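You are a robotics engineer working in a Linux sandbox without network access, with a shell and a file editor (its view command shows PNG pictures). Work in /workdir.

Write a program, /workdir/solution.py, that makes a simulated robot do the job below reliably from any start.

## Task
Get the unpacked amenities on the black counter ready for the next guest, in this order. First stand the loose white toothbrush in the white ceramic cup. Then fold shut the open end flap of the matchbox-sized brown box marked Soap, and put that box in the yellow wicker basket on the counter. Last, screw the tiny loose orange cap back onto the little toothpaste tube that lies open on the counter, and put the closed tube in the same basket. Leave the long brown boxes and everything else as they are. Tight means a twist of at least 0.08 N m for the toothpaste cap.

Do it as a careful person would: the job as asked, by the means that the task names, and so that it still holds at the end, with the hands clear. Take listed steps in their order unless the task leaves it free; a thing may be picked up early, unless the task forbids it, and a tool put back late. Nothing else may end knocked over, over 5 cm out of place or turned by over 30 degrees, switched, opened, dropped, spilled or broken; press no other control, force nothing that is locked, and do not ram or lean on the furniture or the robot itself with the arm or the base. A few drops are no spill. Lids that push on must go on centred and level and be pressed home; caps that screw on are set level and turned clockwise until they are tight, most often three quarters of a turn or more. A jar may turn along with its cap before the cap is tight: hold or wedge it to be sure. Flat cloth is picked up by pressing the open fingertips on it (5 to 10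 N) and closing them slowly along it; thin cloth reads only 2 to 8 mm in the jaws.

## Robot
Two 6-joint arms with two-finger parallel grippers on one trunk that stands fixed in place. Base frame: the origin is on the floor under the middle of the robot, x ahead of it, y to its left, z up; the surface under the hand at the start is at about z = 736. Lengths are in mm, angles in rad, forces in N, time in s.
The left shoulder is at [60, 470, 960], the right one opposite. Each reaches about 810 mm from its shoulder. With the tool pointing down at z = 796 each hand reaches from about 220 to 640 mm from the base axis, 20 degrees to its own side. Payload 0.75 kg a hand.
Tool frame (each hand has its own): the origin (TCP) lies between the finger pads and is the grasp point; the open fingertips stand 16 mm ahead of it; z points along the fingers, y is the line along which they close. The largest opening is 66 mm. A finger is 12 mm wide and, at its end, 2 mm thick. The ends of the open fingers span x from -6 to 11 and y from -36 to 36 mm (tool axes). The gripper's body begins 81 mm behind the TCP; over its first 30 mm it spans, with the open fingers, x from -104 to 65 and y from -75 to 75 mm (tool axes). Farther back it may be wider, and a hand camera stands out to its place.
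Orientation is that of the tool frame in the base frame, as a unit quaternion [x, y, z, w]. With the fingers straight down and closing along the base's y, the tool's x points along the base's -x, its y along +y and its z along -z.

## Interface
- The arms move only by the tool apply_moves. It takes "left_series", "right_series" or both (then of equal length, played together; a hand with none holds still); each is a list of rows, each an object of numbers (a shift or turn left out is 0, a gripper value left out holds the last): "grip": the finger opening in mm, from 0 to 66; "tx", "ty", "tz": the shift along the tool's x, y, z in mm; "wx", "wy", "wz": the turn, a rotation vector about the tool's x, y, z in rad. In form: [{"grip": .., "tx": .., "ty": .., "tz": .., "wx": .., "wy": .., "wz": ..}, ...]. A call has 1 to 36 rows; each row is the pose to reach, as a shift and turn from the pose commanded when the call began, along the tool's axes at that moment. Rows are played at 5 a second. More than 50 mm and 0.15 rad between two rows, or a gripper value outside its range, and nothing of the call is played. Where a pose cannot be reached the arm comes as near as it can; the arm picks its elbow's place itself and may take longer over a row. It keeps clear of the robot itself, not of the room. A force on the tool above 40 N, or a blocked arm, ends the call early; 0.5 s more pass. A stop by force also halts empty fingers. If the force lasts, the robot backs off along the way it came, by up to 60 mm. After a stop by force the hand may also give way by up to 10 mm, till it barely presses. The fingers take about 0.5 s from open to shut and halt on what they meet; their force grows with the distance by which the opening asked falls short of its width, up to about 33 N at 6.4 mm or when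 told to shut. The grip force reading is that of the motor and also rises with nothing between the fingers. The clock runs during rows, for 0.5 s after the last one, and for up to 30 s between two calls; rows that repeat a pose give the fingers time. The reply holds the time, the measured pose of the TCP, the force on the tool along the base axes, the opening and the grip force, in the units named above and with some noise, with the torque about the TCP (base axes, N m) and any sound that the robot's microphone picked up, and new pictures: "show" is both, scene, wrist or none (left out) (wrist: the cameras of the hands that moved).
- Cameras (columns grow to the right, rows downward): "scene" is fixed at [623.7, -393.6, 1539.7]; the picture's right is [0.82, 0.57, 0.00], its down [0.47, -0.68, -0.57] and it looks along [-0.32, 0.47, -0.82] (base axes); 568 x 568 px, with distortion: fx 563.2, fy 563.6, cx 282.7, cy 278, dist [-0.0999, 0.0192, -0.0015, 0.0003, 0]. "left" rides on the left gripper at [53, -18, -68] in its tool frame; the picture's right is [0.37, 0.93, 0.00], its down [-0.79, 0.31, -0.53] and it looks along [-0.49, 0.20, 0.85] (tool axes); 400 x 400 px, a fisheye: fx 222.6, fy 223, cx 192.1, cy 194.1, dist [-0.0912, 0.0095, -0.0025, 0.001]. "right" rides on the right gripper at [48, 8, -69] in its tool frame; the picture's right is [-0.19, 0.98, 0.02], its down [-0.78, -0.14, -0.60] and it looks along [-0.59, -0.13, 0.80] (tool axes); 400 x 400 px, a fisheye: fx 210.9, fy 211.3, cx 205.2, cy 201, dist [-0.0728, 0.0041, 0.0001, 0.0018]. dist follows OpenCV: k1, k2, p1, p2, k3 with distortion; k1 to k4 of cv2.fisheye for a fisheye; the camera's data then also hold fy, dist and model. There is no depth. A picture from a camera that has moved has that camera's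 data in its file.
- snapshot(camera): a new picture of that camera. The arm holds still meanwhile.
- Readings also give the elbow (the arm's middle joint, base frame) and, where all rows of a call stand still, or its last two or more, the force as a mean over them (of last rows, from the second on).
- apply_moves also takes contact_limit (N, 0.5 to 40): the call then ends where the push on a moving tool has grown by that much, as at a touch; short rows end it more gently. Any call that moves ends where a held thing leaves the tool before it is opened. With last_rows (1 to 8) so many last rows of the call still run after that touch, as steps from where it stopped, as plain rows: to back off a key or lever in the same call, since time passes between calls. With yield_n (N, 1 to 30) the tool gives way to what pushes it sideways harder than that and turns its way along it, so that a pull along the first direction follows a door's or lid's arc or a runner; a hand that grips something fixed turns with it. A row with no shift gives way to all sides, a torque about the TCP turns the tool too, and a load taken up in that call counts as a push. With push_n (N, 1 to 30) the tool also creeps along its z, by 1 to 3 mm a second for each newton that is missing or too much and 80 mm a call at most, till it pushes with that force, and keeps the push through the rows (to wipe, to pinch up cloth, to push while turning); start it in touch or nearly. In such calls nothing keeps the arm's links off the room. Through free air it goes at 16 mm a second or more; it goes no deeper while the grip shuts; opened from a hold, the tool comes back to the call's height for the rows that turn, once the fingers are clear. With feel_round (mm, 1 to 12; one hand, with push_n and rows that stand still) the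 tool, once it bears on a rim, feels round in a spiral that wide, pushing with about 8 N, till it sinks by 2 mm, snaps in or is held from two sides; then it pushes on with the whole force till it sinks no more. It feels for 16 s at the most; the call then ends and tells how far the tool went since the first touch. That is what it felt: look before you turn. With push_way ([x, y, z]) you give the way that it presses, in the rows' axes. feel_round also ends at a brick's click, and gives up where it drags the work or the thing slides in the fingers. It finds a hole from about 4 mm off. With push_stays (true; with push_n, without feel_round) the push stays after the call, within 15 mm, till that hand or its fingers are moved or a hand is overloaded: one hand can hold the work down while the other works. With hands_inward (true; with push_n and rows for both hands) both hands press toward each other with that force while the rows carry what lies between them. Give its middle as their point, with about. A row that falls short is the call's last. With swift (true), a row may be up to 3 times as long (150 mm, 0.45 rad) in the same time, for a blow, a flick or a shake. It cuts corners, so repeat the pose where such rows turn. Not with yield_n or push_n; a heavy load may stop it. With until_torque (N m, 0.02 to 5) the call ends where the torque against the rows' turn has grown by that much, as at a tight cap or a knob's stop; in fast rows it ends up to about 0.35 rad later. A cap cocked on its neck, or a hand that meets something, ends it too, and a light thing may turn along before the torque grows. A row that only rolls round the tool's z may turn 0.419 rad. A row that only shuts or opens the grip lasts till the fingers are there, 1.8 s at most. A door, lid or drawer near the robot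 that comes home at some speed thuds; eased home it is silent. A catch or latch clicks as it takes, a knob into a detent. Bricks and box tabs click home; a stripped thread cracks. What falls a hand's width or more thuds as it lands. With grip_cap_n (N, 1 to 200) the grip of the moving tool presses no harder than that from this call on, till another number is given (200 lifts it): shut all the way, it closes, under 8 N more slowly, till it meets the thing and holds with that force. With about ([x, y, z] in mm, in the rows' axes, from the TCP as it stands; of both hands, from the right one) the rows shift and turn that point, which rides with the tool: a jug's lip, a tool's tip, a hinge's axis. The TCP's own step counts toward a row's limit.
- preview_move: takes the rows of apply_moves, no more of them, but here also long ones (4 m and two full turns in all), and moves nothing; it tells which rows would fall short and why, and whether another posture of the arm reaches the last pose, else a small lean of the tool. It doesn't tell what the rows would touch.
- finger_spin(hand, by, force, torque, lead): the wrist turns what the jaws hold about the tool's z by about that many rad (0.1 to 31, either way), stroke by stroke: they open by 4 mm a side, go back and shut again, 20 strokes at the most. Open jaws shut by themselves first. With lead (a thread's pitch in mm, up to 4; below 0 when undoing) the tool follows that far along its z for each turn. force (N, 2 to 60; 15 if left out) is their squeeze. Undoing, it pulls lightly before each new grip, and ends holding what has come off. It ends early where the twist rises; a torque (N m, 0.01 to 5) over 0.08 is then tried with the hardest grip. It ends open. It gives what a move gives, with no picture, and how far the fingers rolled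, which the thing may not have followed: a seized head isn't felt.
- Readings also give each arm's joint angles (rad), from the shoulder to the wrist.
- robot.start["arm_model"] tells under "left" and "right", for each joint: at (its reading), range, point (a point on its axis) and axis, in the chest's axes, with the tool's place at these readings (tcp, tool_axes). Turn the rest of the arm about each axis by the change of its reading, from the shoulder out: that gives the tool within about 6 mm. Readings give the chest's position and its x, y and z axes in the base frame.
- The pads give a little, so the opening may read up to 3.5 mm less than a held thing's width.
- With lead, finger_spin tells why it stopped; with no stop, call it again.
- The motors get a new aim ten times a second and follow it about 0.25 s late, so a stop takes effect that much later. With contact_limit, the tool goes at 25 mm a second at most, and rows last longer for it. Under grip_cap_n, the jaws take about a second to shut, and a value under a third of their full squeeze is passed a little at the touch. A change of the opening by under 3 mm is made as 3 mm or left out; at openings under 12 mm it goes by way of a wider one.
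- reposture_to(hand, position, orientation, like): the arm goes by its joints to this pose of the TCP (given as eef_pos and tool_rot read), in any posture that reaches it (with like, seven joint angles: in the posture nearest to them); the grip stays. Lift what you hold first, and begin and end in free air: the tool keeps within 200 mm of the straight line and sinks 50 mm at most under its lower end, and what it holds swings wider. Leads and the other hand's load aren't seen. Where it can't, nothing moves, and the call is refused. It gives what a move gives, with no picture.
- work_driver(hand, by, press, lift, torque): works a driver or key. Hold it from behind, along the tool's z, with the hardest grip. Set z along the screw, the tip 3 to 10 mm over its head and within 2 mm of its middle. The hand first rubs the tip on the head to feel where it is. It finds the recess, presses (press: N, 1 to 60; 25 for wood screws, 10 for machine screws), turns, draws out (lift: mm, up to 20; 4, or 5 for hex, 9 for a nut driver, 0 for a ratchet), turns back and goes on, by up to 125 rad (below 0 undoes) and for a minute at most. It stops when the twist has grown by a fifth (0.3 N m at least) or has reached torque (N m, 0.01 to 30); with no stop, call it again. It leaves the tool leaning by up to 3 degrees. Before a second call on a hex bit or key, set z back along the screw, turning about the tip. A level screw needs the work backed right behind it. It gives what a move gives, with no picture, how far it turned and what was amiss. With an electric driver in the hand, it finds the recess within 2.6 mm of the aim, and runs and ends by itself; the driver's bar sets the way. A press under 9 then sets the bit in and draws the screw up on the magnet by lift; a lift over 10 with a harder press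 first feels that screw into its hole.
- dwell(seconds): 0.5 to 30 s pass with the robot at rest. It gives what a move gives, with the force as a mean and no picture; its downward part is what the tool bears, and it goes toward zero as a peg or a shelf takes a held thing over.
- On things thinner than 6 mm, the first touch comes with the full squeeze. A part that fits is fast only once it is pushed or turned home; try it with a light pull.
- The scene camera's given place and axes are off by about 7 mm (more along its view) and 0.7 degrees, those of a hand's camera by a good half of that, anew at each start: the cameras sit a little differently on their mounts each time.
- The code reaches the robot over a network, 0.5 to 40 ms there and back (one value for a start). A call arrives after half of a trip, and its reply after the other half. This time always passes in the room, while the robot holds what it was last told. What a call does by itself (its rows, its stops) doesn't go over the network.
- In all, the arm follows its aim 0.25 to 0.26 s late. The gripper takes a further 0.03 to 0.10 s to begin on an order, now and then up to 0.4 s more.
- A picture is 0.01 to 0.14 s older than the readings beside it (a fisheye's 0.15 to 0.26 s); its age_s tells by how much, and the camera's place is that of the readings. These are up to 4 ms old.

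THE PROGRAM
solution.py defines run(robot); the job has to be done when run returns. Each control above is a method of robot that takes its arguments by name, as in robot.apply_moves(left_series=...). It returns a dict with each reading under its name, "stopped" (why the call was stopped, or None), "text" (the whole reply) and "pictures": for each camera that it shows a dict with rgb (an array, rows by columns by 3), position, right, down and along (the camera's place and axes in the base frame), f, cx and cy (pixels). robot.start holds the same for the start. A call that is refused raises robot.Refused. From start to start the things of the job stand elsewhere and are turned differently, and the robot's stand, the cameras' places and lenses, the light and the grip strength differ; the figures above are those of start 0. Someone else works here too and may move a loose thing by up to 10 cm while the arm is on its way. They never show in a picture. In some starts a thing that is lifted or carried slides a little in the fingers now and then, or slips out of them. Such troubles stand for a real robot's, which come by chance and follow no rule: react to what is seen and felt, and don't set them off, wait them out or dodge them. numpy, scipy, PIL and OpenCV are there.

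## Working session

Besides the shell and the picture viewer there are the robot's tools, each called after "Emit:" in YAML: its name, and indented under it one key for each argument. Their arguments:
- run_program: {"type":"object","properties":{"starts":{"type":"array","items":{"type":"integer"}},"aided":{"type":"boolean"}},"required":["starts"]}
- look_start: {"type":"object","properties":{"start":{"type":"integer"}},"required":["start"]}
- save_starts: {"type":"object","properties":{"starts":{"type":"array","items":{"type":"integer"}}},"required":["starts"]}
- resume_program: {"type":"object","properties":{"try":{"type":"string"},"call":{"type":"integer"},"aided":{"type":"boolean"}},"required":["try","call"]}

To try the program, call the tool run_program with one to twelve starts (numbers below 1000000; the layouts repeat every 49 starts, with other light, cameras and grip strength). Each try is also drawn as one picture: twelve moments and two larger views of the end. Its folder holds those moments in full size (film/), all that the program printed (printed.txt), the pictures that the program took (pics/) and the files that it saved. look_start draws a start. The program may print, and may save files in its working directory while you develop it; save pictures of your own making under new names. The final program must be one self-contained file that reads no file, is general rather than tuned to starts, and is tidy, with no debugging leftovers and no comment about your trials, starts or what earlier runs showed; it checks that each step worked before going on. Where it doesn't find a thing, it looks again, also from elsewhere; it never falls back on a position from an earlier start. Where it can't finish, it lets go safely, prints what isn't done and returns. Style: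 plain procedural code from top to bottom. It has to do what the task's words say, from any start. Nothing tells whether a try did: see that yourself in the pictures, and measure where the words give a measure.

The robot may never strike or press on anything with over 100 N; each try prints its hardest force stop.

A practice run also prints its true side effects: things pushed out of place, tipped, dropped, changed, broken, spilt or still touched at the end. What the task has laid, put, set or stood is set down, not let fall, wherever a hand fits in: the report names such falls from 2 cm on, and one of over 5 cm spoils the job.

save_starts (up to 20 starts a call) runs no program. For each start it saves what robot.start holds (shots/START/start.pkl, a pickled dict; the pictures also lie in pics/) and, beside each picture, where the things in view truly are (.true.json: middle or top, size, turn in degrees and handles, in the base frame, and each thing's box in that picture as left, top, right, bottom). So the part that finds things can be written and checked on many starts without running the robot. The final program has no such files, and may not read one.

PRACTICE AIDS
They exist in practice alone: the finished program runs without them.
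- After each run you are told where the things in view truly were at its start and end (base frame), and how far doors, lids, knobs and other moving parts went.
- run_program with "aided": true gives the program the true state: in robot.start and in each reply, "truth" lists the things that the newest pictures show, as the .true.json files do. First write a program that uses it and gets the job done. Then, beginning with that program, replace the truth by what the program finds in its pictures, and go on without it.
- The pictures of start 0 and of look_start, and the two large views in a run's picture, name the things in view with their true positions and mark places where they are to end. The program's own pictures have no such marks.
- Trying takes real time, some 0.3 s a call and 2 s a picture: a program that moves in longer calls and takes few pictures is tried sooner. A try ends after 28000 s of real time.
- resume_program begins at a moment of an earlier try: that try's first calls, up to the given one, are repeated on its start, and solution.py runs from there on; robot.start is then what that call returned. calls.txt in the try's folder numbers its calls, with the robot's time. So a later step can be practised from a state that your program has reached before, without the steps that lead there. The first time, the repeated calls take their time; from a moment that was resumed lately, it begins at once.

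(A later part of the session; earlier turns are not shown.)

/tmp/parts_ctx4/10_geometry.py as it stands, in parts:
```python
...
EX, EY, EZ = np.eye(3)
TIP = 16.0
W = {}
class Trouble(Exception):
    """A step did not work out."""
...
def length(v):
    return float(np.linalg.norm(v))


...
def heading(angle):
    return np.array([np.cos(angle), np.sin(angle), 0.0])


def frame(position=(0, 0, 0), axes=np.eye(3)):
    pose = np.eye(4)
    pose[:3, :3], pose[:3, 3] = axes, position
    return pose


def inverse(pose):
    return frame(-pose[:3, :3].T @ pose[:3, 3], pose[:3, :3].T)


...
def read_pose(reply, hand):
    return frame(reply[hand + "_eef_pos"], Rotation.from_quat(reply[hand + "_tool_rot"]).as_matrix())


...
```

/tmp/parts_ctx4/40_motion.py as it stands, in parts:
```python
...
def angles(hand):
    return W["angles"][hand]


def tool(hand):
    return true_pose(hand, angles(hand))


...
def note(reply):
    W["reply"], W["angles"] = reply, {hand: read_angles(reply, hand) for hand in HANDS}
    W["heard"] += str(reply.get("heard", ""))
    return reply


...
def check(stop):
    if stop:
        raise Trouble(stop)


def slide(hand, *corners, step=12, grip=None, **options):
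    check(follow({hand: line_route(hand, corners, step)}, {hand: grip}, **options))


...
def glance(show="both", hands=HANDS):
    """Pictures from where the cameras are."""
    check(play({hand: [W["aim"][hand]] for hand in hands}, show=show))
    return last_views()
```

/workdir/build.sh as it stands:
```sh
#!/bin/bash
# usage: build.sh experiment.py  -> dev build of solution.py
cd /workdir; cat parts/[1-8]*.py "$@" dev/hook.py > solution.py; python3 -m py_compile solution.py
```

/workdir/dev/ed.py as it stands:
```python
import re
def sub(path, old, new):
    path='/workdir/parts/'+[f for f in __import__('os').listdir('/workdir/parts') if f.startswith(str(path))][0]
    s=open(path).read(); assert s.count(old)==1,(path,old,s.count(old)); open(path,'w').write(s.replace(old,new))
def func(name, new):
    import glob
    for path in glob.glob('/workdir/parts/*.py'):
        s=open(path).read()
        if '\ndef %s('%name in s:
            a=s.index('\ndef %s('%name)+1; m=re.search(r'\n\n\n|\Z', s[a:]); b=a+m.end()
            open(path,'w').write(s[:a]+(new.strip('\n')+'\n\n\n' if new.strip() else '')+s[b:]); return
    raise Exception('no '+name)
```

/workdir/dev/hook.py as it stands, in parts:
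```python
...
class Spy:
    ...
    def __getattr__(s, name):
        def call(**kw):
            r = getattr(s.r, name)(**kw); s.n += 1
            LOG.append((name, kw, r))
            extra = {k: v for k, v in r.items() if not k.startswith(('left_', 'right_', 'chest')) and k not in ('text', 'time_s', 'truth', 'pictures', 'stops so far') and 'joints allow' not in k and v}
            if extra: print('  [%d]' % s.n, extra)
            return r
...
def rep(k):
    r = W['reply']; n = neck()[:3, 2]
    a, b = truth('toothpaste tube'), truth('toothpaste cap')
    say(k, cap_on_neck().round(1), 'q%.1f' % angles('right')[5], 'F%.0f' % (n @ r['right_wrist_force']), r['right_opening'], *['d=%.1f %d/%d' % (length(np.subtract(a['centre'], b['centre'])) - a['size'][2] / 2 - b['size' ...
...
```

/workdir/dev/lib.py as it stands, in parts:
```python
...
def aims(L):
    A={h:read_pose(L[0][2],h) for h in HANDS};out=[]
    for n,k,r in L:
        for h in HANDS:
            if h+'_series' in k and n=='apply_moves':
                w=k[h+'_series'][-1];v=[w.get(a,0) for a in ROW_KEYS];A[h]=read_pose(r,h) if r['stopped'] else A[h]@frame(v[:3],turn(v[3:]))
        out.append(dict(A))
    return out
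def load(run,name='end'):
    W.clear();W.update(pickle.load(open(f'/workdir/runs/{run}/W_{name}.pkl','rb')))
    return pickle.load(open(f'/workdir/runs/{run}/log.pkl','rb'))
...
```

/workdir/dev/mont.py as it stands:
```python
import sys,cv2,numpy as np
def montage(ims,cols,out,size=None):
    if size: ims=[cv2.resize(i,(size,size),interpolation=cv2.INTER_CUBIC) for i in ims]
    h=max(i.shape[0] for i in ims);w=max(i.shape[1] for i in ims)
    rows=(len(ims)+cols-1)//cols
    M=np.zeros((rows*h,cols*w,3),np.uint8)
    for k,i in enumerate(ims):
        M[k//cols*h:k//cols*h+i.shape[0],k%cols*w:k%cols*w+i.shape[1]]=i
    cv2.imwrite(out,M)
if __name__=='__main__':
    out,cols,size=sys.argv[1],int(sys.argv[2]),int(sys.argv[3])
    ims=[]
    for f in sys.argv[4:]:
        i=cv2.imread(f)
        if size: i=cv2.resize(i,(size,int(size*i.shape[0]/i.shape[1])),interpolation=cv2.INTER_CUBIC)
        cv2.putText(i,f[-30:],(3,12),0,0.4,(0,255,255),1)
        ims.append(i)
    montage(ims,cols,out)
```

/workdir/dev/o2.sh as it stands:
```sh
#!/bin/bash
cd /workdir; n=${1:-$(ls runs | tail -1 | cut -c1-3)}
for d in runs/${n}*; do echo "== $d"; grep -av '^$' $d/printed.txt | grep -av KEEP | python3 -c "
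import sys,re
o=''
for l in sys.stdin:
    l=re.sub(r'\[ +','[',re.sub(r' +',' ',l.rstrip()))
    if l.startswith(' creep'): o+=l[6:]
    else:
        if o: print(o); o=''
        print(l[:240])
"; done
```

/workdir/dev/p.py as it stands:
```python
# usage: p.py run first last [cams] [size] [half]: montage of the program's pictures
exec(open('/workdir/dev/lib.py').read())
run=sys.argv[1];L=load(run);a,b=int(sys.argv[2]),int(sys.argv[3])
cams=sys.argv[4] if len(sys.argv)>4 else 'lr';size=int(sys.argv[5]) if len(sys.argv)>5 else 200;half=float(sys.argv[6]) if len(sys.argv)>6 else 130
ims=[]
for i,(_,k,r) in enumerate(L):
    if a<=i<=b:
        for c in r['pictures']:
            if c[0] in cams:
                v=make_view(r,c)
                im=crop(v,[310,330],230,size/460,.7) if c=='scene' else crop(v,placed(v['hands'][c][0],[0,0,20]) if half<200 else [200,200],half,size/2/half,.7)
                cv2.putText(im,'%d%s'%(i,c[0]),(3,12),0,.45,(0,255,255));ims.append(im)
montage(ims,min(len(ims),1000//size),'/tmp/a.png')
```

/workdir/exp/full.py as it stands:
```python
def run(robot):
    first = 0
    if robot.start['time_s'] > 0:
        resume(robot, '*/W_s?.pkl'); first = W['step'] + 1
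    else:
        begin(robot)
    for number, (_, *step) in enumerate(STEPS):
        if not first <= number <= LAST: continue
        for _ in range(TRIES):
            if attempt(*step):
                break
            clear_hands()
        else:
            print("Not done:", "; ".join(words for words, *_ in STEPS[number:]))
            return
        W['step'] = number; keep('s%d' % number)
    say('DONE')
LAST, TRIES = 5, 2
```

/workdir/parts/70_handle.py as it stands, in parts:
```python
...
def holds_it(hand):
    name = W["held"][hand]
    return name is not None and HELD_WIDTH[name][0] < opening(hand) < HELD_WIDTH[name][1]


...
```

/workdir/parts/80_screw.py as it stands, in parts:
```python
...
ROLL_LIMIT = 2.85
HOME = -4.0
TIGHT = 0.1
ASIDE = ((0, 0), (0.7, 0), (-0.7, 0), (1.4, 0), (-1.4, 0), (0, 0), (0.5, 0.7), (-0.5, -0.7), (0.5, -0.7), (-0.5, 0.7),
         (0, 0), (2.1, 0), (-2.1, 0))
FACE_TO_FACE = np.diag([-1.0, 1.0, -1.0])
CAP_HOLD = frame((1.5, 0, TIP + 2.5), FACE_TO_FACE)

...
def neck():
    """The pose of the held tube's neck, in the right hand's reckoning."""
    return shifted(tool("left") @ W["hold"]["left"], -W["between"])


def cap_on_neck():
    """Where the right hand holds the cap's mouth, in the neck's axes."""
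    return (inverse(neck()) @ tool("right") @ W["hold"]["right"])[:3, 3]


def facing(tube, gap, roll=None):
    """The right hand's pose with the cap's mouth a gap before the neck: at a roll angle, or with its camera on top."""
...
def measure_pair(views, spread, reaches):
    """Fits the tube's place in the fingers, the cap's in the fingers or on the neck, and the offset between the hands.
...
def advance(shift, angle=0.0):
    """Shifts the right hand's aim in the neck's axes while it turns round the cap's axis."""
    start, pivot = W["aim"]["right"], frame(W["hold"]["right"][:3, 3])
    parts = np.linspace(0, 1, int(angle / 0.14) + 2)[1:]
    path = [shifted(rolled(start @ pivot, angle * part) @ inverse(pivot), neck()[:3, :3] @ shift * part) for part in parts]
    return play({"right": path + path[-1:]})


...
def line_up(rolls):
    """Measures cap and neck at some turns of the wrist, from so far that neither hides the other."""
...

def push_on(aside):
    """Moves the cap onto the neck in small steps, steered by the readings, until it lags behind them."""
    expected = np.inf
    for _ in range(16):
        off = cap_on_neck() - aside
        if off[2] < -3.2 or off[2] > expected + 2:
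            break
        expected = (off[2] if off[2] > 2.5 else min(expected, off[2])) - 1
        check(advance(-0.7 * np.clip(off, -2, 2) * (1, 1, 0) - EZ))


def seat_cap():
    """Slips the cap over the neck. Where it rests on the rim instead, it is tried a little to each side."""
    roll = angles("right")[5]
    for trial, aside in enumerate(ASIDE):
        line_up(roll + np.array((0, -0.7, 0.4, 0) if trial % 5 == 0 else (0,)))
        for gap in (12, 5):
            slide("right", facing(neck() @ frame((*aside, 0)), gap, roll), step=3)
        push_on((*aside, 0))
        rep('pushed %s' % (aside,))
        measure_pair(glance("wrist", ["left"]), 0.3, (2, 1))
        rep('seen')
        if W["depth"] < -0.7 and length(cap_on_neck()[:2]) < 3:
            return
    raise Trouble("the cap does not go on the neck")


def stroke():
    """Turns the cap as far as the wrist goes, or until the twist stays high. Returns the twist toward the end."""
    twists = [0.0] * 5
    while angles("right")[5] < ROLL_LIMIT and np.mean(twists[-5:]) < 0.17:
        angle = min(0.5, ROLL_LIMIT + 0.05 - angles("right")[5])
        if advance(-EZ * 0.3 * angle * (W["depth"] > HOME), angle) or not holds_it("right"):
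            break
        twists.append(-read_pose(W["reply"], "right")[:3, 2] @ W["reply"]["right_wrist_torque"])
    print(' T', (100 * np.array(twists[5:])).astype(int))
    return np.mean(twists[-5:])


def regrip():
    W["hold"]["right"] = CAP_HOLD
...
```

```bash
cd /workdir && python3 - <<'EOF'
exec(open('/workdir/dev/ed.py').read())
func('push_on','''
def push_on(aside):
    """Moves the cap onto the neck in small steps, steered by the readings, until it lags behind them."""
    expected = np.inf
    for _ in range(20):
        off = cap_on_neck() - aside
        if off[2] < -3 or off[2] > expected + 2:
            break
        step = 0.6 if 0 < off[2] < 3 else 1.0
        expected = (off[2] if off[2] > 1.8 else min(expected, off[2])) - step
        check(advance(-0.7 * np.clip(off, -2, 2) * (1, 1, 0) - EZ * step))
''')
func('seat_cap','''
def seat_cap():
    """Slips the cap over the neck. Where it rests on the rim instead, it is tried a little to each side."""
    roll = angles("right")[5]
    for count in range(20):
        aside = np.sqrt(count) * heading(2.4 * count) * (0.4, 0.17, 0)
        line_up(roll + np.array((0, -0.7, 0.4, 0) if count % 5 == 0 else (0,)))
        for gap in (12, 5):
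            slide("right", facing(neck() @ frame(aside), gap, roll), step=3)
        push_on(aside)
        measure_pair(glance("wrist", ["left"]), 0.3, (2, 1))
        rep('pushed %s' % aside[:2].round(1))
        if W["depth"] < -1 and length(cap_on_neck()[:2]) < 3:
            return
    raise Trouble("the cap does not go on the neck")
''')
import re
s=open('/workdir/parts/80_screw.py').read()
s=re.sub(r'ASIDE = .*\n.*\n','',s).replace('TIGHT = 0.1\n','TIGHT = 0.08\nIDLE_TWIST = 0.04\n').replace('frame((1.5, 0, TIP + 2.5)','frame((0.3, 0, TIP + 2)')
open('/workdir/parts/80_screw.py','w').write(s)
func('stroke','''
def stroke():
    """Turns the cap as far as the wrist goes, or until the twist stays high. Returns the highest lasting twist."""
    twists, lasting = [], 0.0
    while angles("right")[5] < ROLL_LIMIT and lasting < 1.4 * TIGHT:
        angle = min(0.5, ROLL_LIMIT + 0.05 - angles("right")[5])
        if advance(-EZ * 0.3 * angle * (W["depth"] > HOME), angle) or not holds_it("right"):
            break
        twists.append(-read_pose(W["reply"], "right")[:3, 2] @ W["reply"]["right_wrist_torque"] - IDLE_TWIST)
        lasting = max(lasting, sum(twists[-5:]) / 5)
    print(' T', (100 * np.array(twists)).astype(int), W["reply"]["right_grasp_force"])
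    return lasting
''')
EOF
./build.sh exp/full.py
```

```text
(no output)
```

Emit:
run_program:
  starts: [0,1,2,7,11,61,17,18]
  aided: true

```text
start 0: the program ran to its end; ended at 552 s after 268 calls; force stops 0; side effects: none; picture: runs/044_start0/film.png
truly, at the start (base frame, mm): toothbrush middle [408.0, -126.0, 743.0], turned -18.0 degrees; toothbrush cup top [565.0, -154.0, 742.0], turned -86.0 degrees; right end flap middle [313.0, 146.0, 757.0], turned to 121.2 degrees (shut 0.0, open 165.0); soap box middle [317.0, 180.0, 744.0], turned -97.0 degrees; counter basket middle [539.0, 101.0, 771.0], turned 82.0 degrees; toothpaste tube middle [339.0, -27.0, 743.0], turned 4.0 degrees; toothpaste cap middle [310.0, -42.0, 742.0], turned -67.0 degrees; shampoo bottle cap middle [585.0, 262.0, 804.0], turned -46.0 degrees; toothbrush cup middle [565.0, -154.0, 786.0], turned -86.0 degrees; body wash bottle cap middle [595.0, 323.0, 804.0], turned -58.0 degrees; small shampoo bottle middle [585.0, 262.0, 772.0], turned -46.0 degrees; lotion bottle cap middle [576.0, 392.0, 804.0], turned -55.0 degrees
truly, at the end (base frame, mm): toothbrush middle [580.0, -152.0, 822.0], turned 4.0 degrees; toothbrush cup top [565.0, -154.0, 742.0], turned -86.0 degrees; soap box middle [520.0, 119.0, 751.0], turned 76.0 degrees; counter basket middle [539.0, 101.0, 771.0], turned 82.0 degrees; toothpaste tube middle [309.0, 45.0, 743.0], turned -28.0 degrees; shampoo bottle cap middle [585.0, 262.0, 804.0], turned -46.0 degrees; toothpaste cap middle [294.0, 17.0, 743.0], turned -28.0 degrees; toothbrush cup middle [565.0, -154.0, 786.0], turned -86.0 degrees; body wash bottle cap middle [595.0, 323.0, 804.0], turned -58.0 degrees;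 lotion bottle cap middle [576.0, 392.0, 804.0], turned -55.0 degrees; left end flap middle [514.0, 94.0, 751.0], turned to -0.0 degrees (shut 0.0, open 165.0); small shampoo bottle middle [585.0, 262.0, 772.0], turned -46.0 degrees; small body wash bottle middle [595.0, 323.0, 772.0], turned -58.0 degrees; small lotion bottle middle [576.0, 392.0, 772.0], turned -55.0 degrees; small steel bin middle [597.0, -411.0, 816.0], turned -86.0 degrees; comb box middle [651.0, -182.0, 742.0], turned 92.0 degrees
truly, parts that move: right end flap turns from 0 (shut) to 165 (open) degrees: 121.2 at the start, -0 to 121.2 on the way, -0 at the end; left end flap turns from 0 (shut) to 165 (open) degrees: -0 at the start, -0 to -0 on the way, -0 at the end; spray bottle trigger turns from 0 (shut) to 20 (open) degrees: -0 at the start, -0 to -0 on the way, -0 at the end; left end flap turns from 0 (shut) to 165 (open) degrees: -0 at the start, -0 to -0 on the way, -0 at the end; left end flap turns from 0 (shut) to 165 (open) degrees: -0 at the start, -0 to -0 on the way, -0 at the end; left end flap turns from 0 (shut) to 165 (open) degrees: -0 at the start, -0 to -0 on the way, -0 at the end; left end flap turns from 0 (shut) to 165 (open) degrees: -0 at the start, -0 to -0 on the way, -0 at the end; left end flap turns from 0 (shut) to 165 (open) degrees: -0 at the start, -0 to -0 on the way, -0 at the end

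start 1: the program ran to its end; ended at 456 s after 215 calls; force stops 0; side effects: none; picture: runs/044_start1/film.png
truly, at the start (base frame, mm): toothbrush middle [465.0, -210.0, 740.0], turned 110.0 degrees; toothbrush cup top [607.0, -216.0, 739.0], turned -106.0 degrees; right end flap middle [412.0, 103.0, 755.0], turned to 128.4 degrees (shut 0.0, open 165.0); soap box middle [409.0, 135.0, 741.0], turned -84.0 degrees; counter basket middle [589.0, 8.0, 768.0], turned -112.0 degrees; toothpaste tube middle [398.0, -69.0, 740.0], turned -3.0 degrees; toothpaste cap middle [354.0, -91.0, 739.0], turned -65.0 degrees; toothbrush cup middle [607.0, -216.0, 783.0], turned -106.0 degrees; left end flap middle [406.0, 160.0, 741.0], turned to -0.0 degrees (shut 0.0, open 165.0); left end flap middle [695.0, -172.0, 739.0], turned to -0.0 degrees (shut 0.0, open 165.0)
truly, at the end (base frame, mm): toothbrush middle [616.0, -203.0, 819.0], turned 59.0 degrees; toothbrush cup top [607.0, -216.0, 739.0], turned -106.0 degrees; soap box middle [587.0, 8.0, 748.0], turned -120.0 degrees; counter basket middle [589.0, 8.0, 768.0], turned -112.0 degrees; toothpaste tube middle [558.0, -21.0, 758.0], turned -30.0 degrees; toothbrush cup middle [607.0, -216.0, 783.0], turned -106.0 degrees; toothpaste cap middle [539.0, -41.0, 747.0], turned 100.0 degrees; shampoo bottle cap middle [677.0, 184.0, 801.0], turned -137.0 degrees; body wash bottle cap middle [686.0, 247.0, 801.0], turned -37.0 degrees; small steel bin middle [609.0, -485.0, 825.0], turned -93.0 degrees; lotion bottle cap middle [681.0, 329.0, 801.0], turned -33.0 degrees
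truly, parts that move: right end flap turns from 0 (shut) to 165 (open) degrees: 128.4 at the start, -0 to 128.4 on the way, -0 at the end; left end flap turns from 0 (shut) to 165 (open) degrees: -0 at the start, -0 to -0 on the way, -0 at the end; left end flap turns from 0 (shut) to 165 (open) degrees: -0 at the start, -0 to -0 on the way, -0 at the end; left end flap turns from 0 (shut) to 165 (open) degrees: -0 at the start, -0 to -0 on the way, -0 at the end; right end flap turns from 0 (shut) to 165 (open) degrees: 128.4 at the start, 128.4 to 128.4 on the way, 128.4 at the end; right end flap turns from 0 (shut) to 165 (open) degrees: -0 at the start, -0 to -0 on the way, -0 at the end; spray bottle trigger turns from 0 (shut) to 20 (open) degrees: -0 at the start, -0 to -0 on the way, -0 at the end; left end flap turns from 0 (shut) to 165 (open) degrees: -0 at the start, -0 to -0 on the way, -0 at the end

start 2: the program ran to its end; ended at 428 s after 201 calls; force stops 0; side effects: none; picture: runs/044_start2/film.png
truly, at the start (base frame, mm): toothbrush middle [438.0, -175.0, 735.0], turned 14.0 degrees; toothbrush cup top [645.0, -149.0, 735.0], turned -101.0 degrees; right end flap middle [395.0, 125.0, 750.0], turned to 122.0 degrees (shut 0.0, open 165.0); soap box middle [401.0, 158.0, 737.0], turned -100.0 degrees; counter basket middle [596.0, 70.0, 764.0], turned 95.0 degrees; toothpaste tube middle [428.0, -33.0, 736.0], turned 5.0 degrees; toothpaste cap middle [390.0, -53.0, 735.0], turned -104.0 degrees; shampoo bottle cap middle [655.0, 253.0, 797.0], turned -92.0 degrees
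truly, at the end (base frame, mm): toothbrush middle [661.0, -145.0, 815.0], turned 13.0 degrees; toothbrush cup top [645.0, -149.0, 735.0], turned -101.0 degrees; right end flap middle [565.0, 81.0, 744.0], turned to -0.0 degrees (shut 0.0, open 165.0); soap box middle [587.0, 94.0, 744.0], turned -150.0 degrees; counter basket middle [596.0, 70.0, 764.0], turned 95.0 degrees; toothpaste tube middle [587.0, 43.0, 743.0], turned 76.0 degrees; shampoo bottle cap middle [655.0, 253.0, 797.0], turned -92.0 degrees; lotion bottle cap middle [637.0, 397.0, 797.0], turned -71.0 degrees; body wash bottle cap middle [659.0, 332.0, 797.0], turned -84.0 degrees; toothbrush cup middle [645.0, -149.0, 779.0], turned -101.0 degrees; small shampoo bottle middle [655.0, 253.0, 765.0], turned -92.0 degrees; small lotion bottle middle [637.0, 397.0, 765.0], turned -71.0 degrees; small body wash bottle middle [659.0, 332.0, 765.0], turned -84.0 degrees
truly, parts that move: right end flap turns from 0 (shut) to 165 (open) degrees: 122 at the start, -0 to 122 on the way, -0 at the end; left end flap turns from 0 (shut) to 165 (open) degrees: -0 at the start, -0 to -0 on the way, -0 at the end; left end flap turns from 0 (shut) to 165 (open) degrees: -0 at the start, -0 to -0 on the way, -0 at the end; left end flap turns from 0 (shut) to 165 (open) degrees: -0 at the start, -0 to -0 on the way, -0 at the end; spray bottle trigger turns from 0 (shut) to 20 (open) degrees: -0 at the start, -0 to -0 on the way, -0 at the end; left end flap turns from 0 (shut) to 165 (open) degrees: -0 at the start, -0 to -0 on the way, -0 at the end; right cabinet door turns from 0 (shut) to 100 (open) degrees: 0 at the start, 0 to 0 on the way, 0 at the end; top drawer slides from 0 (shut) to 380 (open) mm: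 0 at the start, 0 to 0 on the way, 0 at the end

start 7: the program ran to its end; ended at 413 s after 192 calls; force stops 0; side effects: none; picture: runs/044_start7/film.png
truly, at the start (base frame, mm): toothbrush middle [365.0, -212.0, 735.0], turned -153.0 degrees; toothbrush cup top [595.0, -193.0, 735.0], turned -83.0 degrees; right end flap middle [353.0, 98.0, 749.0], turned to 118.2 degrees (shut 0.0, open 165.0); soap box middle [351.0, 131.0, 737.0], turned -87.0 degrees; counter basket middle [502.0, -10.0, 764.0], turned 19.0 degrees; toothpaste tube middle [373.0, -75.0, 735.0], turned 6.0 degrees; toothpaste cap middle [339.0, -108.0, 734.0], turned -58.0 degrees; toothbrush cup middle [595.0, -193.0, 779.0], turned -83.0 degrees; shampoo bottle cap middle [611.0, 213.0, 797.0], turned -69.0 degrees; body wash bottle cap middle [596.0, 295.0, 797.0], turned -67.0 degrees; small shampoo bottle middle [611.0, 213.0, 765.0], turned -69.0 degrees; lotion bottle cap middle [579.0, 362.0, 797.0], turned -62.0 degrees; small body wash bottle middle [596.0, 295.0, 765.0], turned -67.0 degrees; small lotion bottle middle [579.0, 362.0, 765.0], turned -62.0 degrees
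truly, at the end (base frame, mm): toothbrush middle [610.0, -192.0, 815.0], turned 5.0 degrees; toothbrush cup top [595.0, -193.0, 735.0], turned -83.0 degrees; right end flap middle [506.0, 17.0, 743.0], turned to -0.0 degrees (shut 0.0, open 165.0); soap box middle [481.0, 10.0, 744.0], turned 15.0 degrees; counter basket middle [502.0, -10.0, 764.0], turned 19.0 degrees; toothpaste tube middle [492.0, -40.0, 742.0], turned 61.0 degrees; body wash bottle cap middle [596.0, 295.0, 797.0], turned -67.0 degrees; lotion bottle cap middle [579.0, 362.0, 797.0], turned -62.0 degrees; shampoo bottle cap middle [611.0, 213.0, 797.0], turned -69.0 degrees; toothbrush cup middle [595.0, -193.0, 779.0], turned -83.0 degrees; small body wash bottle middle [596.0, 295.0, 765.0], turned -67.0 degrees; small lotion bottle middle [579.0, 362.0, 765.0], turned -62.0 degrees; toothpaste cap middle [518.0, -55.0, 742.0], turned 61.0 degrees; left end flap middle [457.0, 4.0, 743.0], turned to -0.0 degrees (shut 0.0, open 165.0); small shampoo bottle middle [611.0, 213.0, 765.0], turned -69.0 degrees; small steel bin middle [605.0, -475.0, 818.0], turned -48.0 degrees
truly, parts that move: right end flap turns from 0 (shut) to 165 (open) degrees: 118.2 at the start, -0 to 118.2 on the way, -0 at the end; left end flap turns from 0 (shut) to 165 (open) degrees: -0 at the start, -0 to -0 on the way, -0 at the end; left end flap turns from 0 (shut) to 165 (open) degrees: -0 at the start, -0 to -0 on the way, -0 at the end; left end flap turns from 0 (shut) to 165 (open) degrees: -0 at the start, -0 to -0 on the way, -0 at the end; spray bottle trigger turns from 0 (shut) to 20 (open) degrees: -0 at the start, -0 to -0 on the way, -0 at the end; left end flap turns from 0 (shut) to 165 (open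) degrees: -0 at the start, -0 to -0 on the way, -0 at the end; left end flap turns from 0 (shut) to 165 (open) degrees: -0 at the start, -0 to -0 on the way, -0 at the end; left end flap turns from 0 (shut) to 165 (open) degrees: -0 at the start, -0 to -0 on the way, -0 at the end

start 11: the program ran to its end; ended at 256 s after 103 calls; force stops 0; side effects: none; picture: runs/044_start11/film.png
truly, at the start (base frame, mm): toothbrush middle [381.0, -254.0, 739.0], turned 4.0 degrees; toothbrush cup top [604.0, -304.0, 739.0], turned -77.0 degrees; right end flap middle [396.0, 30.0, 756.0], turned to 147.4 degrees (shut 0.0, open 165.0); soap box middle [404.0, 59.0, 741.0], turned -105.0 degrees; counter basket middle [557.0, -76.0, 768.0], turned -97.0 degrees; toothpaste tube middle [397.0, -141.0, 740.0], turned -3.0 degrees; toothbrush cup middle [604.0, -304.0, 783.0], turned -77.0 degrees; soap bar middle [404.0, 59.0, 740.0], turned -105.0 degrees; left end flap middle [411.0, 84.0, 740.0], turned to -0.0 degrees (shut 0.0, open 165.0); toothpaste cap middle [360.0, -160.0, 739.0], turned -128.0 degrees; small steel bin middle [646.0, -544.0, 817.0], turned -124.0 degrees; comb box middle [688.0, -325.0, 739.0], turned 84.0 degrees; left end flap middle [699.0, -230.0, 738.0], turned to -0.0 degrees (shut 0.0, open 165.0); travel dental kit box middle [759.0, -334.0, 743.0], turned -93.0 degrees
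truly, at the end (base frame, mm): toothbrush middle [619.0, -308.0, 819.0], turned -12.0 degrees; toothbrush cup top [604.0, -304.0, 739.0], turned -77.0 degrees; soap box middle [557.0, -94.0, 748.0], turned -30.0 degrees; counter basket middle [557.0, -76.0, 768.0], turned -97.0 degrees; toothpaste tube middle [397.0, -141.0, 740.0], turned -3.0 degrees; toothpaste cap middle [360.0, -160.0, 739.0], turned -128.0 degrees; toothbrush cup middle [604.0, -304.0, 783.0], turned -77.0 degrees; left end flap middle [535.0, -82.0, 747.0], turned to -0.0 degrees (shut 0.0, open 165.0); lotion bottle cap middle [664.0, 242.0, 801.0], turned -36.0 degrees; small lotion bottle middle [664.0, 242.0, 769.0], turned -36.0 degrees; shampoo bottle cap middle [664.0, 119.0, 801.0], turned -80.0 degrees; top drawer middle [434.0, -387.0, 593.0], slid to 0.0 (shut 0.0, open 380.0)
truly, parts that move: right end flap turns from 0 (shut) to 165 (open) degrees: 147.4 at the start, -0 to 147.4 on the way, -0 at the end; left end flap turns from 0 (shut) to 165 (open) degrees: -0 at the start, -0 to -0 on the way, -0 at the end; left end flap turns from 0 (shut) to 165 (open) degrees: -0 at the start, -0 to -0 on the way, -0 at the end; left end flap turns from 0 (shut) to 165 (open) degrees: -0 at the start, -0 to -0 on the way, -0 at the end; right end flap turns from 0 (shut) to 165 (open) degrees: 147.4 at the start, 147.4 to 147.4 on the way, 147.4 at the end; right end flap turns from 0 (shut) to 165 (open) degrees: -0 at the start, -0 to -0 on the way, -0 at the end; middle drawer slides from 0 (shut) to 380 (open) mm: 0 at the start, 0 to 0 on the way, 0 at the end; spray bottle trigger turns from 0 (shut) to 20 (open) degrees: -0 at the start, -0 to -0 on the way, -0 at the end

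start 61: the program ran to its end; ended at 116 s after 42 calls; force stops 0; side effects: none; picture: runs/044_start61/film.png
truly, at the start (base frame, mm): toothbrush middle [467.0, -112.0, 747.0], turned 100.0 degrees; toothbrush cup top [627.0, -225.0, 747.0], turned -84.0 degrees; right end flap middle [386.0, 103.0, 763.0], turned to 141.7 degrees (shut 0.0, open 165.0); soap box middle [379.0, 134.0, 749.0], turned -78.0 degrees; counter basket middle [595.0, 19.0, 776.0], turned -92.0 degrees; toothpaste tube middle [404.0, -79.0, 747.0], turned 3.0 degrees; soap bar middle [379.0, 134.0, 748.0], turned -78.0 degrees; toothpaste cap middle [375.0, -114.0, 746.0], turned -49.0 degrees; shampoo bottle cap middle [650.0, 212.0, 809.0], turned -83.0 degrees; toothbrush cup middle [627.0, -225.0, 791.0], turned -84.0 degrees; body wash bottle cap middle [649.0, 275.0, 809.0], turned -22.0 degrees; small shampoo bottle middle [650.0, 212.0, 777.0], turned -83.0 degrees; lotion bottle cap middle [633.0, 324.0, 809.0], turned -80.0 degrees; small body wash bottle middle [649.0, 275.0, 777.0], turned -22.0 degrees
truly, at the end (base frame, mm): toothbrush middle [640.0, -216.0, 826.0], turned 33.0 degrees; toothbrush cup top [627.0, -225.0, 747.0], turned -84.0 degrees; right end flap middle [386.0, 103.0, 763.0], turned to 141.7 degrees (shut 0.0, open 165.0); soap box middle [379.0, 134.0, 749.0], turned -78.0 degrees; counter basket middle [595.0, 19.0, 776.0], turned -92.0 degrees; toothpaste tube middle [404.0, -79.0, 747.0], turned 3.0 degrees; left end flap middle [374.0, 159.0, 748.0], turned to -0.0 degrees (shut 0.0, open 165.0); soap bar middle [379.0, 134.0, 748.0], turned -78.0 degrees; toothpaste cap middle [375.0, -114.0, 746.0], turned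 -49.0 degrees; lotion bottle cap middle [633.0, 324.0, 809.0], turned -80.0 degrees; toothbrush cup middle [627.0, -225.0, 791.0], turned -84.0 degrees; body wash bottle cap middle [649.0, 275.0, 809.0], turned -22.0 degrees; shampoo bottle cap middle [650.0, 212.0, 809.0], turned -83.0 degrees; small lotion bottle middle [633.0, 324.0, 777.0], turned -80.0 degrees; small body wash bottle middle [649.0, 275.0, 777.0], turned -22.0 degrees; small shampoo bottle middle [650.0, 212.0, 777.0], turned -83.0 degrees
truly, parts that move: right end flap turns from 0 (shut) to 165 (open) degrees: 141.7 at the start, 141.7 to 141.7 on the way, 141.7 at the end; left end flap turns from 0 (shut) to 165 (open) degrees: -0 at the start, -0 to -0 on the way, -0 at the end; spray bottle trigger turns from 0 (shut) to 20 (open) degrees: -0 at the start, -0 to -0 on the way, -0 at the end

start 17: the program ran to its end; ended at 411 s after 201 calls; force stops 0; side effects: none; picture: runs/044_start17/film.png
truly, at the start (base frame, mm): toothbrush middle [332.0, -160.0, 743.0], turned 30.0 degrees; toothbrush cup top [587.0, -173.0, 743.0], turned -95.0 degrees; right end flap middle [356.0, 104.0, 756.0], turned to 113.0 degrees (shut 0.0, open 165.0); soap box middle [346.0, 136.0, 745.0], turned -73.0 degrees; counter basket middle [524.0, 66.0, 772.0], turned 26.0 degrees; toothpaste tube middle [364.0, -58.0, 743.0], turned 6.0 degrees; toothpaste cap middle [327.0, -77.0, 742.0], turned -73.0 degrees; shampoo bottle cap middle [599.0, 232.0, 805.0], turned -73.0 degrees; body wash bottle cap middle [605.0, 294.0, 805.0], turned -56.0 degrees; toothbrush cup middle [587.0, -173.0, 787.0], turned -95.0 degrees; lotion bottle cap middle [571.0, 374.0, 805.0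], turned -25.0 degrees; small shampoo bottle middle [599.0, 232.0, 773.0], turned -73.0 degrees; small body wash bottle middle [605.0, 294.0, 773.0], turned -56.0 degrees; small lotion bottle middle [571.0, 374.0, 773.0], turned -25.0 degrees; comb box middle [677.0, -210.0, 743.0], turned 91.0 degrees
truly, at the end (base frame, mm): toothbrush middle [598.0, -161.0, 823.0], turned 49.0 degrees; toothbrush cup top [587.0, -173.0, 743.0], turned -95.0 degrees; right end flap middle [470.0, 63.0, 751.0], turned to -0.0 degrees (shut 0.0, open 165.0); soap box middle [492.0, 76.0, 752.0], turned -150.0 degrees; counter basket middle [524.0, 66.0, 772.0], turned 26.0 degrees; toothpaste tube middle [551.0, 95.0, 750.0], turned 30.0 degrees; lotion bottle cap middle [571.0, 374.0, 805.0], turned -25.0 degrees; shampoo bottle cap middle [599.0, 232.0, 805.0], turned -73.0 degrees; body wash bottle cap middle [605.0, 294.0, 805.0], turned -56.0 degrees; toothbrush cup middle [587.0, -173.0, 787.0], turned -95.0 degrees; small lotion bottle middle [571.0, 374.0, 773.0], turned -25.0 degrees; small shampoo bottle middle [599.0, 232.0, 773.0], turned -73.0 degrees; small body wash bottle middle [605.0, 294.0, 773.0], turned -56.0 degrees; toothpaste cap middle [566.0, 68.0, 750.0], turned -150.0 degrees
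truly, parts that move: right end flap turns from 0 (shut) to 165 (open) degrees: 113 at the start, -0 to 113 on the way, -0 at the end; left end flap turns from 0 (shut) to 165 (open) degrees: -0 at the start, -0 to -0 on the way, -0 at the end; right end flap turns from 0 (shut) to 165 (open) degrees: 113 at the start, 113 to 113 on the way, 113 at the end; right end flap turns from 0 (shut) to 165 (open) degrees: -0 at the start, -0 to -0 on the way, -0 at the end; spray bottle trigger turns from 0 (shut) to 20 (open) degrees: -0 at the start, -0 to -0 on the way, -0 at the end; right end flap turns from 0 (shut) to 165 (open) degrees: -0 at the start, -0 to -0 on the way, -0 at the end; right end flap turns from 0 (shut) to 165 (open) degrees: -0 at the start, -0 to -0 on the way, -0 at the end; right end flap turns from 0 (shut) to 165 (open) degrees: -0 at the start, -0 to -0 on the way, -0 at the end

start 18: the program ran to its end; ended at 392 s after 183 calls; force stops 0; side effects: none; picture: runs/044_start18/film.png
truly, at the start (base frame, mm): toothbrush middle [484.0, -167.0, 746.0], turned -30.0 degrees; toothbrush cup top [636.0, -192.0, 746.0], turned -86.0 degrees; right end flap middle [407.0, 98.0, 759.0], turned to 114.5 degrees (shut 0.0, open 165.0); soap box middle [396.0, 130.0, 748.0], turned -70.0 degrees; counter basket middle [590.0, 21.0, 775.0], turned -158.0 degrees; toothpaste tube middle [417.0, -61.0, 746.0], turned 3.0 degrees; toothpaste cap middle [380.0, -88.0, 745.0], turned -123.0 degrees; toothbrush cup middle [636.0, -192.0, 790.0], turned -86.0 degrees; shampoo bottle cap middle [669.0, 219.0, 808.0], turned -46.0 degrees; body wash bottle cap middle [661.0, 300.0, 808.0], turned -18.0 degrees; small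 shampoo bottle middle [669.0, 219.0, 776.0], turned -46.0 degrees
truly, at the end (base frame, mm): toothbrush middle [652.0, -196.0, 828.0], turned -3.0 degrees; toothbrush cup top [636.0, -192.0, 746.0], turned -86.0 degrees; right end flap middle [538.0, 15.0, 754.0], turned to -0.0 degrees (shut 0.0, open 165.0); soap box middle [561.0, 27.0, 755.0], turned -152.0 degrees; counter basket middle [590.0, 21.0, 775.0], turned -158.0 degrees; toothpaste tube middle [581.0, -6.0, 753.0], turned -44.0 degrees; toothbrush cup middle [636.0, -192.0, 790.0], turned -86.0 degrees; body wash bottle cap middle [661.0, 300.0, 808.0], turned -18.0 degrees; lotion bottle cap middle [646.0, 367.0, 808.0], turned -70.0 degrees; shampoo bottle cap middle [669.0, 219.0, 808.0], turned -46.0 degrees; toothpaste cap middle [559.0, -28.0, 753.0], turned -44.0 degrees; small body wash bottle middle [661.0, 300.0, 776.0], turned -18.0 degrees; small lotion bottle middle [646.0, 367.0, 776.0], turned -70.0 degrees; small shampoo bottle middle [669.0, 219.0, 776.0], turned -46.0 degrees
truly, parts that move: right end flap turns from 0 (shut) to 165 (open) degrees: 114.5 at the start, -0 to 114.5 on the way, -0 at the end; right end flap turns from 0 (shut) to 165 (open) degrees: 114.5 at the start, 114.5 to 114.5 on the way, 114.5 at the end; right end flap turns from 0 (shut) to 165 (open) degrees: -0 at the start, -0 to -0 on the way, -0 at the end; left end flap turns from 0 (shut) to 165 (open) degrees: -0 at the start, -0 to -0 on the way, -0 at the end; left end flap turns from 0 (shut) to 165 (open) degrees: -0 at the start, -0 to -0 on the way, -0 at the end; left end flap turns from 0 (shut) to 165 (open) degrees: -0 at the start, -0 to -0 on the way, -0 at the end; spray bottle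 trigger turns from 0 (shut) to 20 (open) degrees: -0 at the start, -0 to -0 on the way, -0 at the end; right cabinet door turns from 0 (shut) to 100 (open) degrees: 0 at the start, 0 to 0 on the way, 0 at the end
```

```bash
cd /workdir; dev/o2.sh | grep -v '^ fit'
```

```text
== runs/044_start0
calibration 0.412962502189055 26
 in cup 3.0
 flap -1.264206258024959
 [56] {'heard': 'click'}
[113 t=268] pushed [0. 0.] [-0.3 0.4 -0.8] q0.9 F12 10.6 d=-0.4 63/63
[130 t=289] pushed [-0.3 0.1] [-1. -0.1 -3.1] q0.9 F16 10.6 d=-2.2 63/63
 T [3 15 0 10] 32.9
[138 t=301] off -3.7 [-3.8 -1. 14.7] q0.7 F-13 26.4 d=-3.1 64/64
 T [2 -4 9 7 9 11 1 -7 10 2 -7 -8] 32.9
[159 t=336] off -5.7 [-0.4 -0.2 14.1] q0.7 F-14 26.4 d=-5.8 64/64
 [170] {'stopped': 'stopped in row 5 (right hand): the held thing left the tool; the commanded pose is now the measured one', 'stopped in row 5 (right hand)': 'the held thing left the tool; the commanded pose is now the measured one'}
 T [10 1 6 2 14] 23.5
[174 t=362] off -5.1 [-2.9 -2. 12.3] q0.7 F-12 26.1 d=-5.4 72/72
 [183] {'stopped': 'stopped in row 3 (right hand): the held thing left the tool; the commanded pose is now the measured one', 'stopped in row 3 (right hand)': 'the held thing left the tool; the commanded pose is now the measured one'}
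 T [10 11 5] 26.0
[187 t=385] off -5.3 [-0.2 0.5 13. ] q0.6 F-11 26.1 d=-5.4 72/72
 [196] {'stopped': 'stopped in row 5 (right hand): the held thing left the tool; the commanded pose is now the measured one', 'stopped in row 5 (right hand)': 'the held thing left the tool; the commanded pose is now the measured one'}
 T [23 11 0] 25.3
[200 t=407] off -5.3 [0.7 -1. 13.3] q0.6 F-8 26.1 d=-5.4 73/73
 [208] {'stopped': 'stopped in row 5 (right hand): the held thing left the tool; the commanded pose is now the measured one', 'stopped in row 5 (right hand)': 'the held thing left the tool; the commanded pose is now the measured one'}
 T [12 -1] 25.8
[212 t=429] off -5.4 [2.2 -1.3 12.2] q0.7 F-12 26.1 d=-5.9 70/70
 [221] {'stopped': 'stopped in row 5 (right hand): the held thing left the tool; the commanded pose is now the measured one', 'stopped in row 5 (right hand)': 'the held thing left the tool; the commanded pose is now the measured one'}
 T [9 8 9] 25.9
[225 t=451] off -5.4 [2.1 -0.3 12.6] q0.7 F-10 26.1 d=-5.9 71/71
 [233] {'stopped': 'stopped in row 5 (right hand): the held thing left the tool; the commanded pose is now the measured one', 'stopped in row 5 (right hand)': 'the held thing left the tool; the commanded pose is now the measured one'}
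 T [9 7] 25.7
[237 t=473] off -5.7 [4. -0.2 12.1] q0.7 F-13 26.1 d=-5.4 69/69
[237 t=473] Trouble: the cap does not get tight
[262 t=538] Trouble: the tube is not in the left hand
Not done: screwing the cap on the tube; putting the tube in the basket
== runs/044_start1
calibration 0.4528701598435605 26
 in cup 2.8079042
 flap -0.9932897857359371
 [56] {'heard': 'click'}
[114 t=265] pushed [0. 0.] [-0.7 0.4 -2.9] q0.9 F16 9.5 d=-2.3 62/62
 T [-7 -10 10 -9] 31.0
[122 t=278] off -2.6 [-1.7 0.8 15.4] q0.8 F-14 25.5 d=-2.4 62/62
 T [-12 -9 11 -6 9 11 5 7 9 6 14 14] 30.8
[143 t=312] off -4.2 [-0.3 -0. 15.9] q0.8 F-12 25.5 d=-3.7 63/63
 T [12 -5 -10 10 13 7 25 2] 30.8
[160 t=339] off -5.0 [-0.8 0.4 13.2] q0.8 F-15 25.5 d=-5.0 63/63
 [168] {'stopped': 'stopped in row 3 (right hand): the held thing left the tool; the commanded pose is now the measured one', 'stopped in row 3 (right hand)': 'the held thing left the tool; the commanded pose is now the measured one'}
 T [25 -5] 24.4
[172 t=361] off -4.9 [-0.1 -0. 13. ] q0.8 F-10 25.8 d=-4.5 59/59
 T [0 25 0 22 9] 31.3
[186 t=385] off -4.8 [-0.2 -1.3 12.5] q0.9 F-11 25.5 d=-5.0 59/59
[215 t=456] DONE
== runs/044_start11
calibration 0.4557901232688707 26
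 in cup 3.0
 flap -0.6491902014656687
 [59] {'heard': 'click'}
[94 t=242] Trouble: cannot see the box in the basket
[99 t=249] Trouble: no hand can get at the box
Not done: putting the soap box in the basket; screwing the cap on the tube; putting the tube in the basket
== runs/044_start17
calibration 0.4185616369987979 26
 in cup 3.0
 flap -1.0635948402823812
 [54] {'heard': 'click'}
 [56] {'stopped': 'stopped in row 9 (left hand): the held thing left the tool; the commanded pose is now the measured one', 'stopped in row 9 (left hand)': 'the held thing left the tool; the commanded pose is now the measured one'}
[56 t=145] Trouble: stopped in row 9 (left hand): the held thing left the tool; the commanded pose is now the measured one
[126 t=278] pushed [0. 0.] [-0. -0.2 -2. ] q0.8 F15 9.8 d=-2.5 63/62
 T [8 8 3 -7 10] 28.9
[135 t=291] off -2.5 [0.1 0.2 15.3] q0.8 F-13 25.8 d=-3.9 63/63
 T [-5 14 -6 -6 -8 -7 -7 -7 10 6 0 -5] 29.2
[156 t=325] off -4.1 [2.1 -0.9 16.2] q0.8 F-9 26.0 d=-4.7 63/63
 [171] {'stopped': 'stopped in row 5 (right hand): the held thing left the tool; the commanded pose is now the measured one', 'stopped in row 5 (right hand)': 'the held thing left the tool; the commanded pose is now the measured one'}
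 T [11 12 -4 -6 -8 20 19 7 6] 23.3
[175 t=356] off -4.9 [-7.1 -1.7 15.2] q0.7 F-11 26.0 d=-5.2 65/65
 T [17 9 12 5 21] 29.5
[189 t=380] off -4.9 [-1.2 -0.4 13.6] q0.7 F-11 25.8 d=-5.2 64/64
[201 t=411] DONE
== runs/044_start18
calibration 0.42930620591262614 26
 in cup 2.9540253
 flap -1.0660477225603857
 [55] {'heard': 'click'}
[113 t=258] pushed [0. 0.] [-1. -0. -2.7] q0.8 F15 10.1 d=-3.0 63/63
 T [-4 10 15 9 9] 33.3
[122 t=271] off -3.2 [-0. -1.5 15.6] q0.7 F-9 25.9 d=-3.9 63/63
 T [-3 11 -4 7 2 4 11 11 -5 -6 3 -8] 32.8
[143 t=306] off -4.9 [1.5 -1. 14.7] q0.7 F-13 25.9 d=-5.2 63/63
 T [13 26 12 23] 32.7
[156 t=328] off -5.3 [3.5 -1. 12.8] q0.7 F-10 25.9 d=-5.2 63/63
[183 t=392] DONE
== runs/044_start2
calibration 0.41337668140248407 26
 in cup 2.7993813
 flap -0.44263779506485235
 [53] {'heard': 'click'}
[126 t=282] pushed [0. 0.] [-0.5 0.5 -2.8] q0.8 F17 10.5 d=-3.6 63/66
 T [-8 8 12 4 3] 33.4
[135 t=295] off -2.9 [-2.3 -0.9 15.3] q0.6 F-9 25.5 d=-4.0 64/64
 T [2 -7 1 12 -9 -8 6 11 12 -9 6 3] 33.0
[156 t=328] off -4.7 [0.3 -1.4 15. ] q0.7 F-11 25.5 d=-5.4 64/64
 T [-7 -9 17 24 20 8] 32.7
[171 t=353] off -5.2 [2. -2. 12.1] q0.7 F-12 25.5 d=-6.3 64/64
[201 t=428] DONE
== runs/044_start61
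calibration 0.413427890244285 26
No close fit of the brush
 in cup 3.0
[33 t=103] Trouble: no hand can get at the box
[38 t=110] Trouble: no hand can get at the box
Not done: shutting the soap box; putting the soap box in the basket; screwing the cap on the tube; putting the tube in the basket
== runs/044_start7
calibration 0.40285368576937364 26
 in cup 2.4509504
 flap -0.690821090814693
 [54] {'heard': 'click'}
[128 t=292] pushed [0. 0.] [-0.2 0.1 -2.7] q0.8 F13 9.8 d=-2.4 63/63
 T [9 6 -8 -9 6] 22.8
[137 t=305] off -3.4 [-1.7 -0.4 15.9] q0.7 F-8 25.7 d=-3.7 63/63
 T [-9 11 -6 -3 12 -6 11 10 -9 14 -9 0] 23.5
[158 t=340] off -5.0 [1.2 -1.7 15.8] q0.7 F-8 25.7 d=-5.0 63/63
 T [5 19 0 4 -2 16 13 -2 18 14] 23.5
[177 t=371] off -5.0 [2.9 -1.1 13.9] q0.7 F-6 25.7 d=-5.0 63/63
[192 t=413] DONE
```

```bash
cd /workdir && sed -i "s/if extra: print('  \[%d\]' % s.n, extra)/if extra: print('  [%d]' % s.n, str(extra)[:75])/" dev/hook.py && cat > dev/tw.py <<'EOF'
exec(open('/workdir/dev/lib.py').read())
L=load(sys.argv[1]);A=aims(L)
for i in range(int(sys.argv[2]),int(sys.argv[3])+1):
    r=L[i][2];W['heard']='';note(r)
    if r['right_opening']>14: P=None;continue
    n=-read_pose(r,'right')[:3,2]
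    if 'P' not in dir() or P is None: P=inverse(tool('left'))@tool('right')@frame((0.3,0,13));print()
    print(i,'q%.1f'%angles('right')[5],'T%.2f'%(n@r['right_wrist_torque']),r['left_opening'],r['right_opening'],r['right_grasp_force'],(inverse(tool('right'))@tool('left')@P)[:3,3].round(1))
EOF
python3 dev/tw.py 044_start0 160 222; python3 dev/tw.py 044_start1 146 170;python3 dev/p.py 044_start0 130 225 l 166 75
```

```text
164 q-2.8 T0.07 11.2 10.6 32.5 [ 0.3 -0.  13. ]
165 q-2.4 T0.15 11.2 10.6 32.8 [-0.1 -0.2 13. ]
166 q-1.9 T0.06 11.2 10.6 32.8 [-0.4 -0.4 12.9]
167 q-1.4 T0.10 11.2 10.6 33.2 [-0.8 -0.5 12.8]
168 q-0.9 T0.07 11.2 10.6 33.4 [-3.4 -0.2 12.8]
169 q-0.4 T0.18 11.2 8.9 33.0 [-5.8  0.4 12.5]
170 q0.1 T0.05 11.2 0.0 23.5 [-7.8  1.7 13.5]

179 q-2.8 T0.02 11.2 10.6 32.8 [ 0.3 -0.  13. ]
180 q-2.4 T0.15 11.2 10.6 33.1 [ 0.2 -0.5 13.2]
181 q-1.9 T0.15 11.2 10.6 32.8 [-2.9 -0.8 13.1]
182 q-1.3 T0.10 11.2 8.2 33.1 [-6.1 -0.8 12.9]
183 q-1.1 T-0.01 11.2 0.0 26.0 [-9.9  1.4 14. ]

192 q-2.9 T-0.05 11.2 10.6 32.5 [ 0.3  0.  13. ]
193 q-2.4 T0.28 11.2 10.6 32.8 [-0.9 -0.3 12.6]
194 q-1.9 T0.16 11.2 10.6 33.2 [-2.6 -0.2 12.6]
195 q-1.4 T0.04 11.2 8.9 33.3 [-5.4 -0.  12.6]
196 q-0.9 T-0.02 11.2 0.0 25.3 [-9.8  1.5 13.2]

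205 q-2.8 T0.01 11.2 10.6 32.9 [ 0.3 -0.  13. ]
206 q-2.4 T0.17 11.2 10.6 33.5 [-1.7 -0.5 13.2]
207 q-1.9 T0.02 11.2 9.2 32.6 [-4.5 -0.4 13.1]
208 q-1.4 T-0.07 11.2 0.0 25.8 [-9.1  0.5 13.7]

217 q-2.8 T0.07 11.2 10.6 33.1 [ 0.3 -0.  13. ]
218 q-2.4 T0.13 11.2 10.6 33.6 [-0.3 -0.2 13.6]
219 q-1.9 T0.12 11.2 10.6 33.4 [-2.1 -0.6 13.2]
220 q-1.4 T0.13 11.2 9.2 33.2 [-5.2 -0.5 13.4]
221 q-0.8 T-0.08 11.2 0.0 25.9 [-10.    0.2  13.9]

148 q-2.8 T-0.10 11.0 9.5 30.5 [ 0.3 -0.  13. ]
149 q-2.4 T0.17 11.0 9.5 31.1 [ 0.4  0.2 12.7]
150 q-1.8 T-0.02 11.0 9.5 31.2 [ 0.5  0.3 12.6]
151 q-1.3 T-0.07 11.0 9.5 30.8 [ 0.6  0.1 12.3]
152 q-0.8 T0.15 11.0 9.5 30.4 [ 0.4 -0.1 12.3]
153 q-0.4 T0.18 11.0 9.5 31.1 [ 0.6 -0.2 12.3]
154 q0.1 T0.11 11.0 9.5 30.6 [ 0.6 -0.4 12.2]
155 q0.6 T0.30 11.0 9.5 31.4 [ 0.2 -0.4 12. ]
156 q1.1 T0.06 11.0 9.5 30.8 [-0.  -0.3 11.9]

165 q-2.9 T-0.09 11.0 9.5 31.0 [ 0.3  0.  13. ]
166 q-2.4 T0.30 11.0 9.5 30.5 [-0.7 -0.6 13.1]
167 q-1.8 T-0.02 11.0 8.4 30.9 [-4.  -1.3 13. ]
168 q-1.5 T0.08 11.0 0.0 24.4 [-7.4 -0.3 12.6]
```

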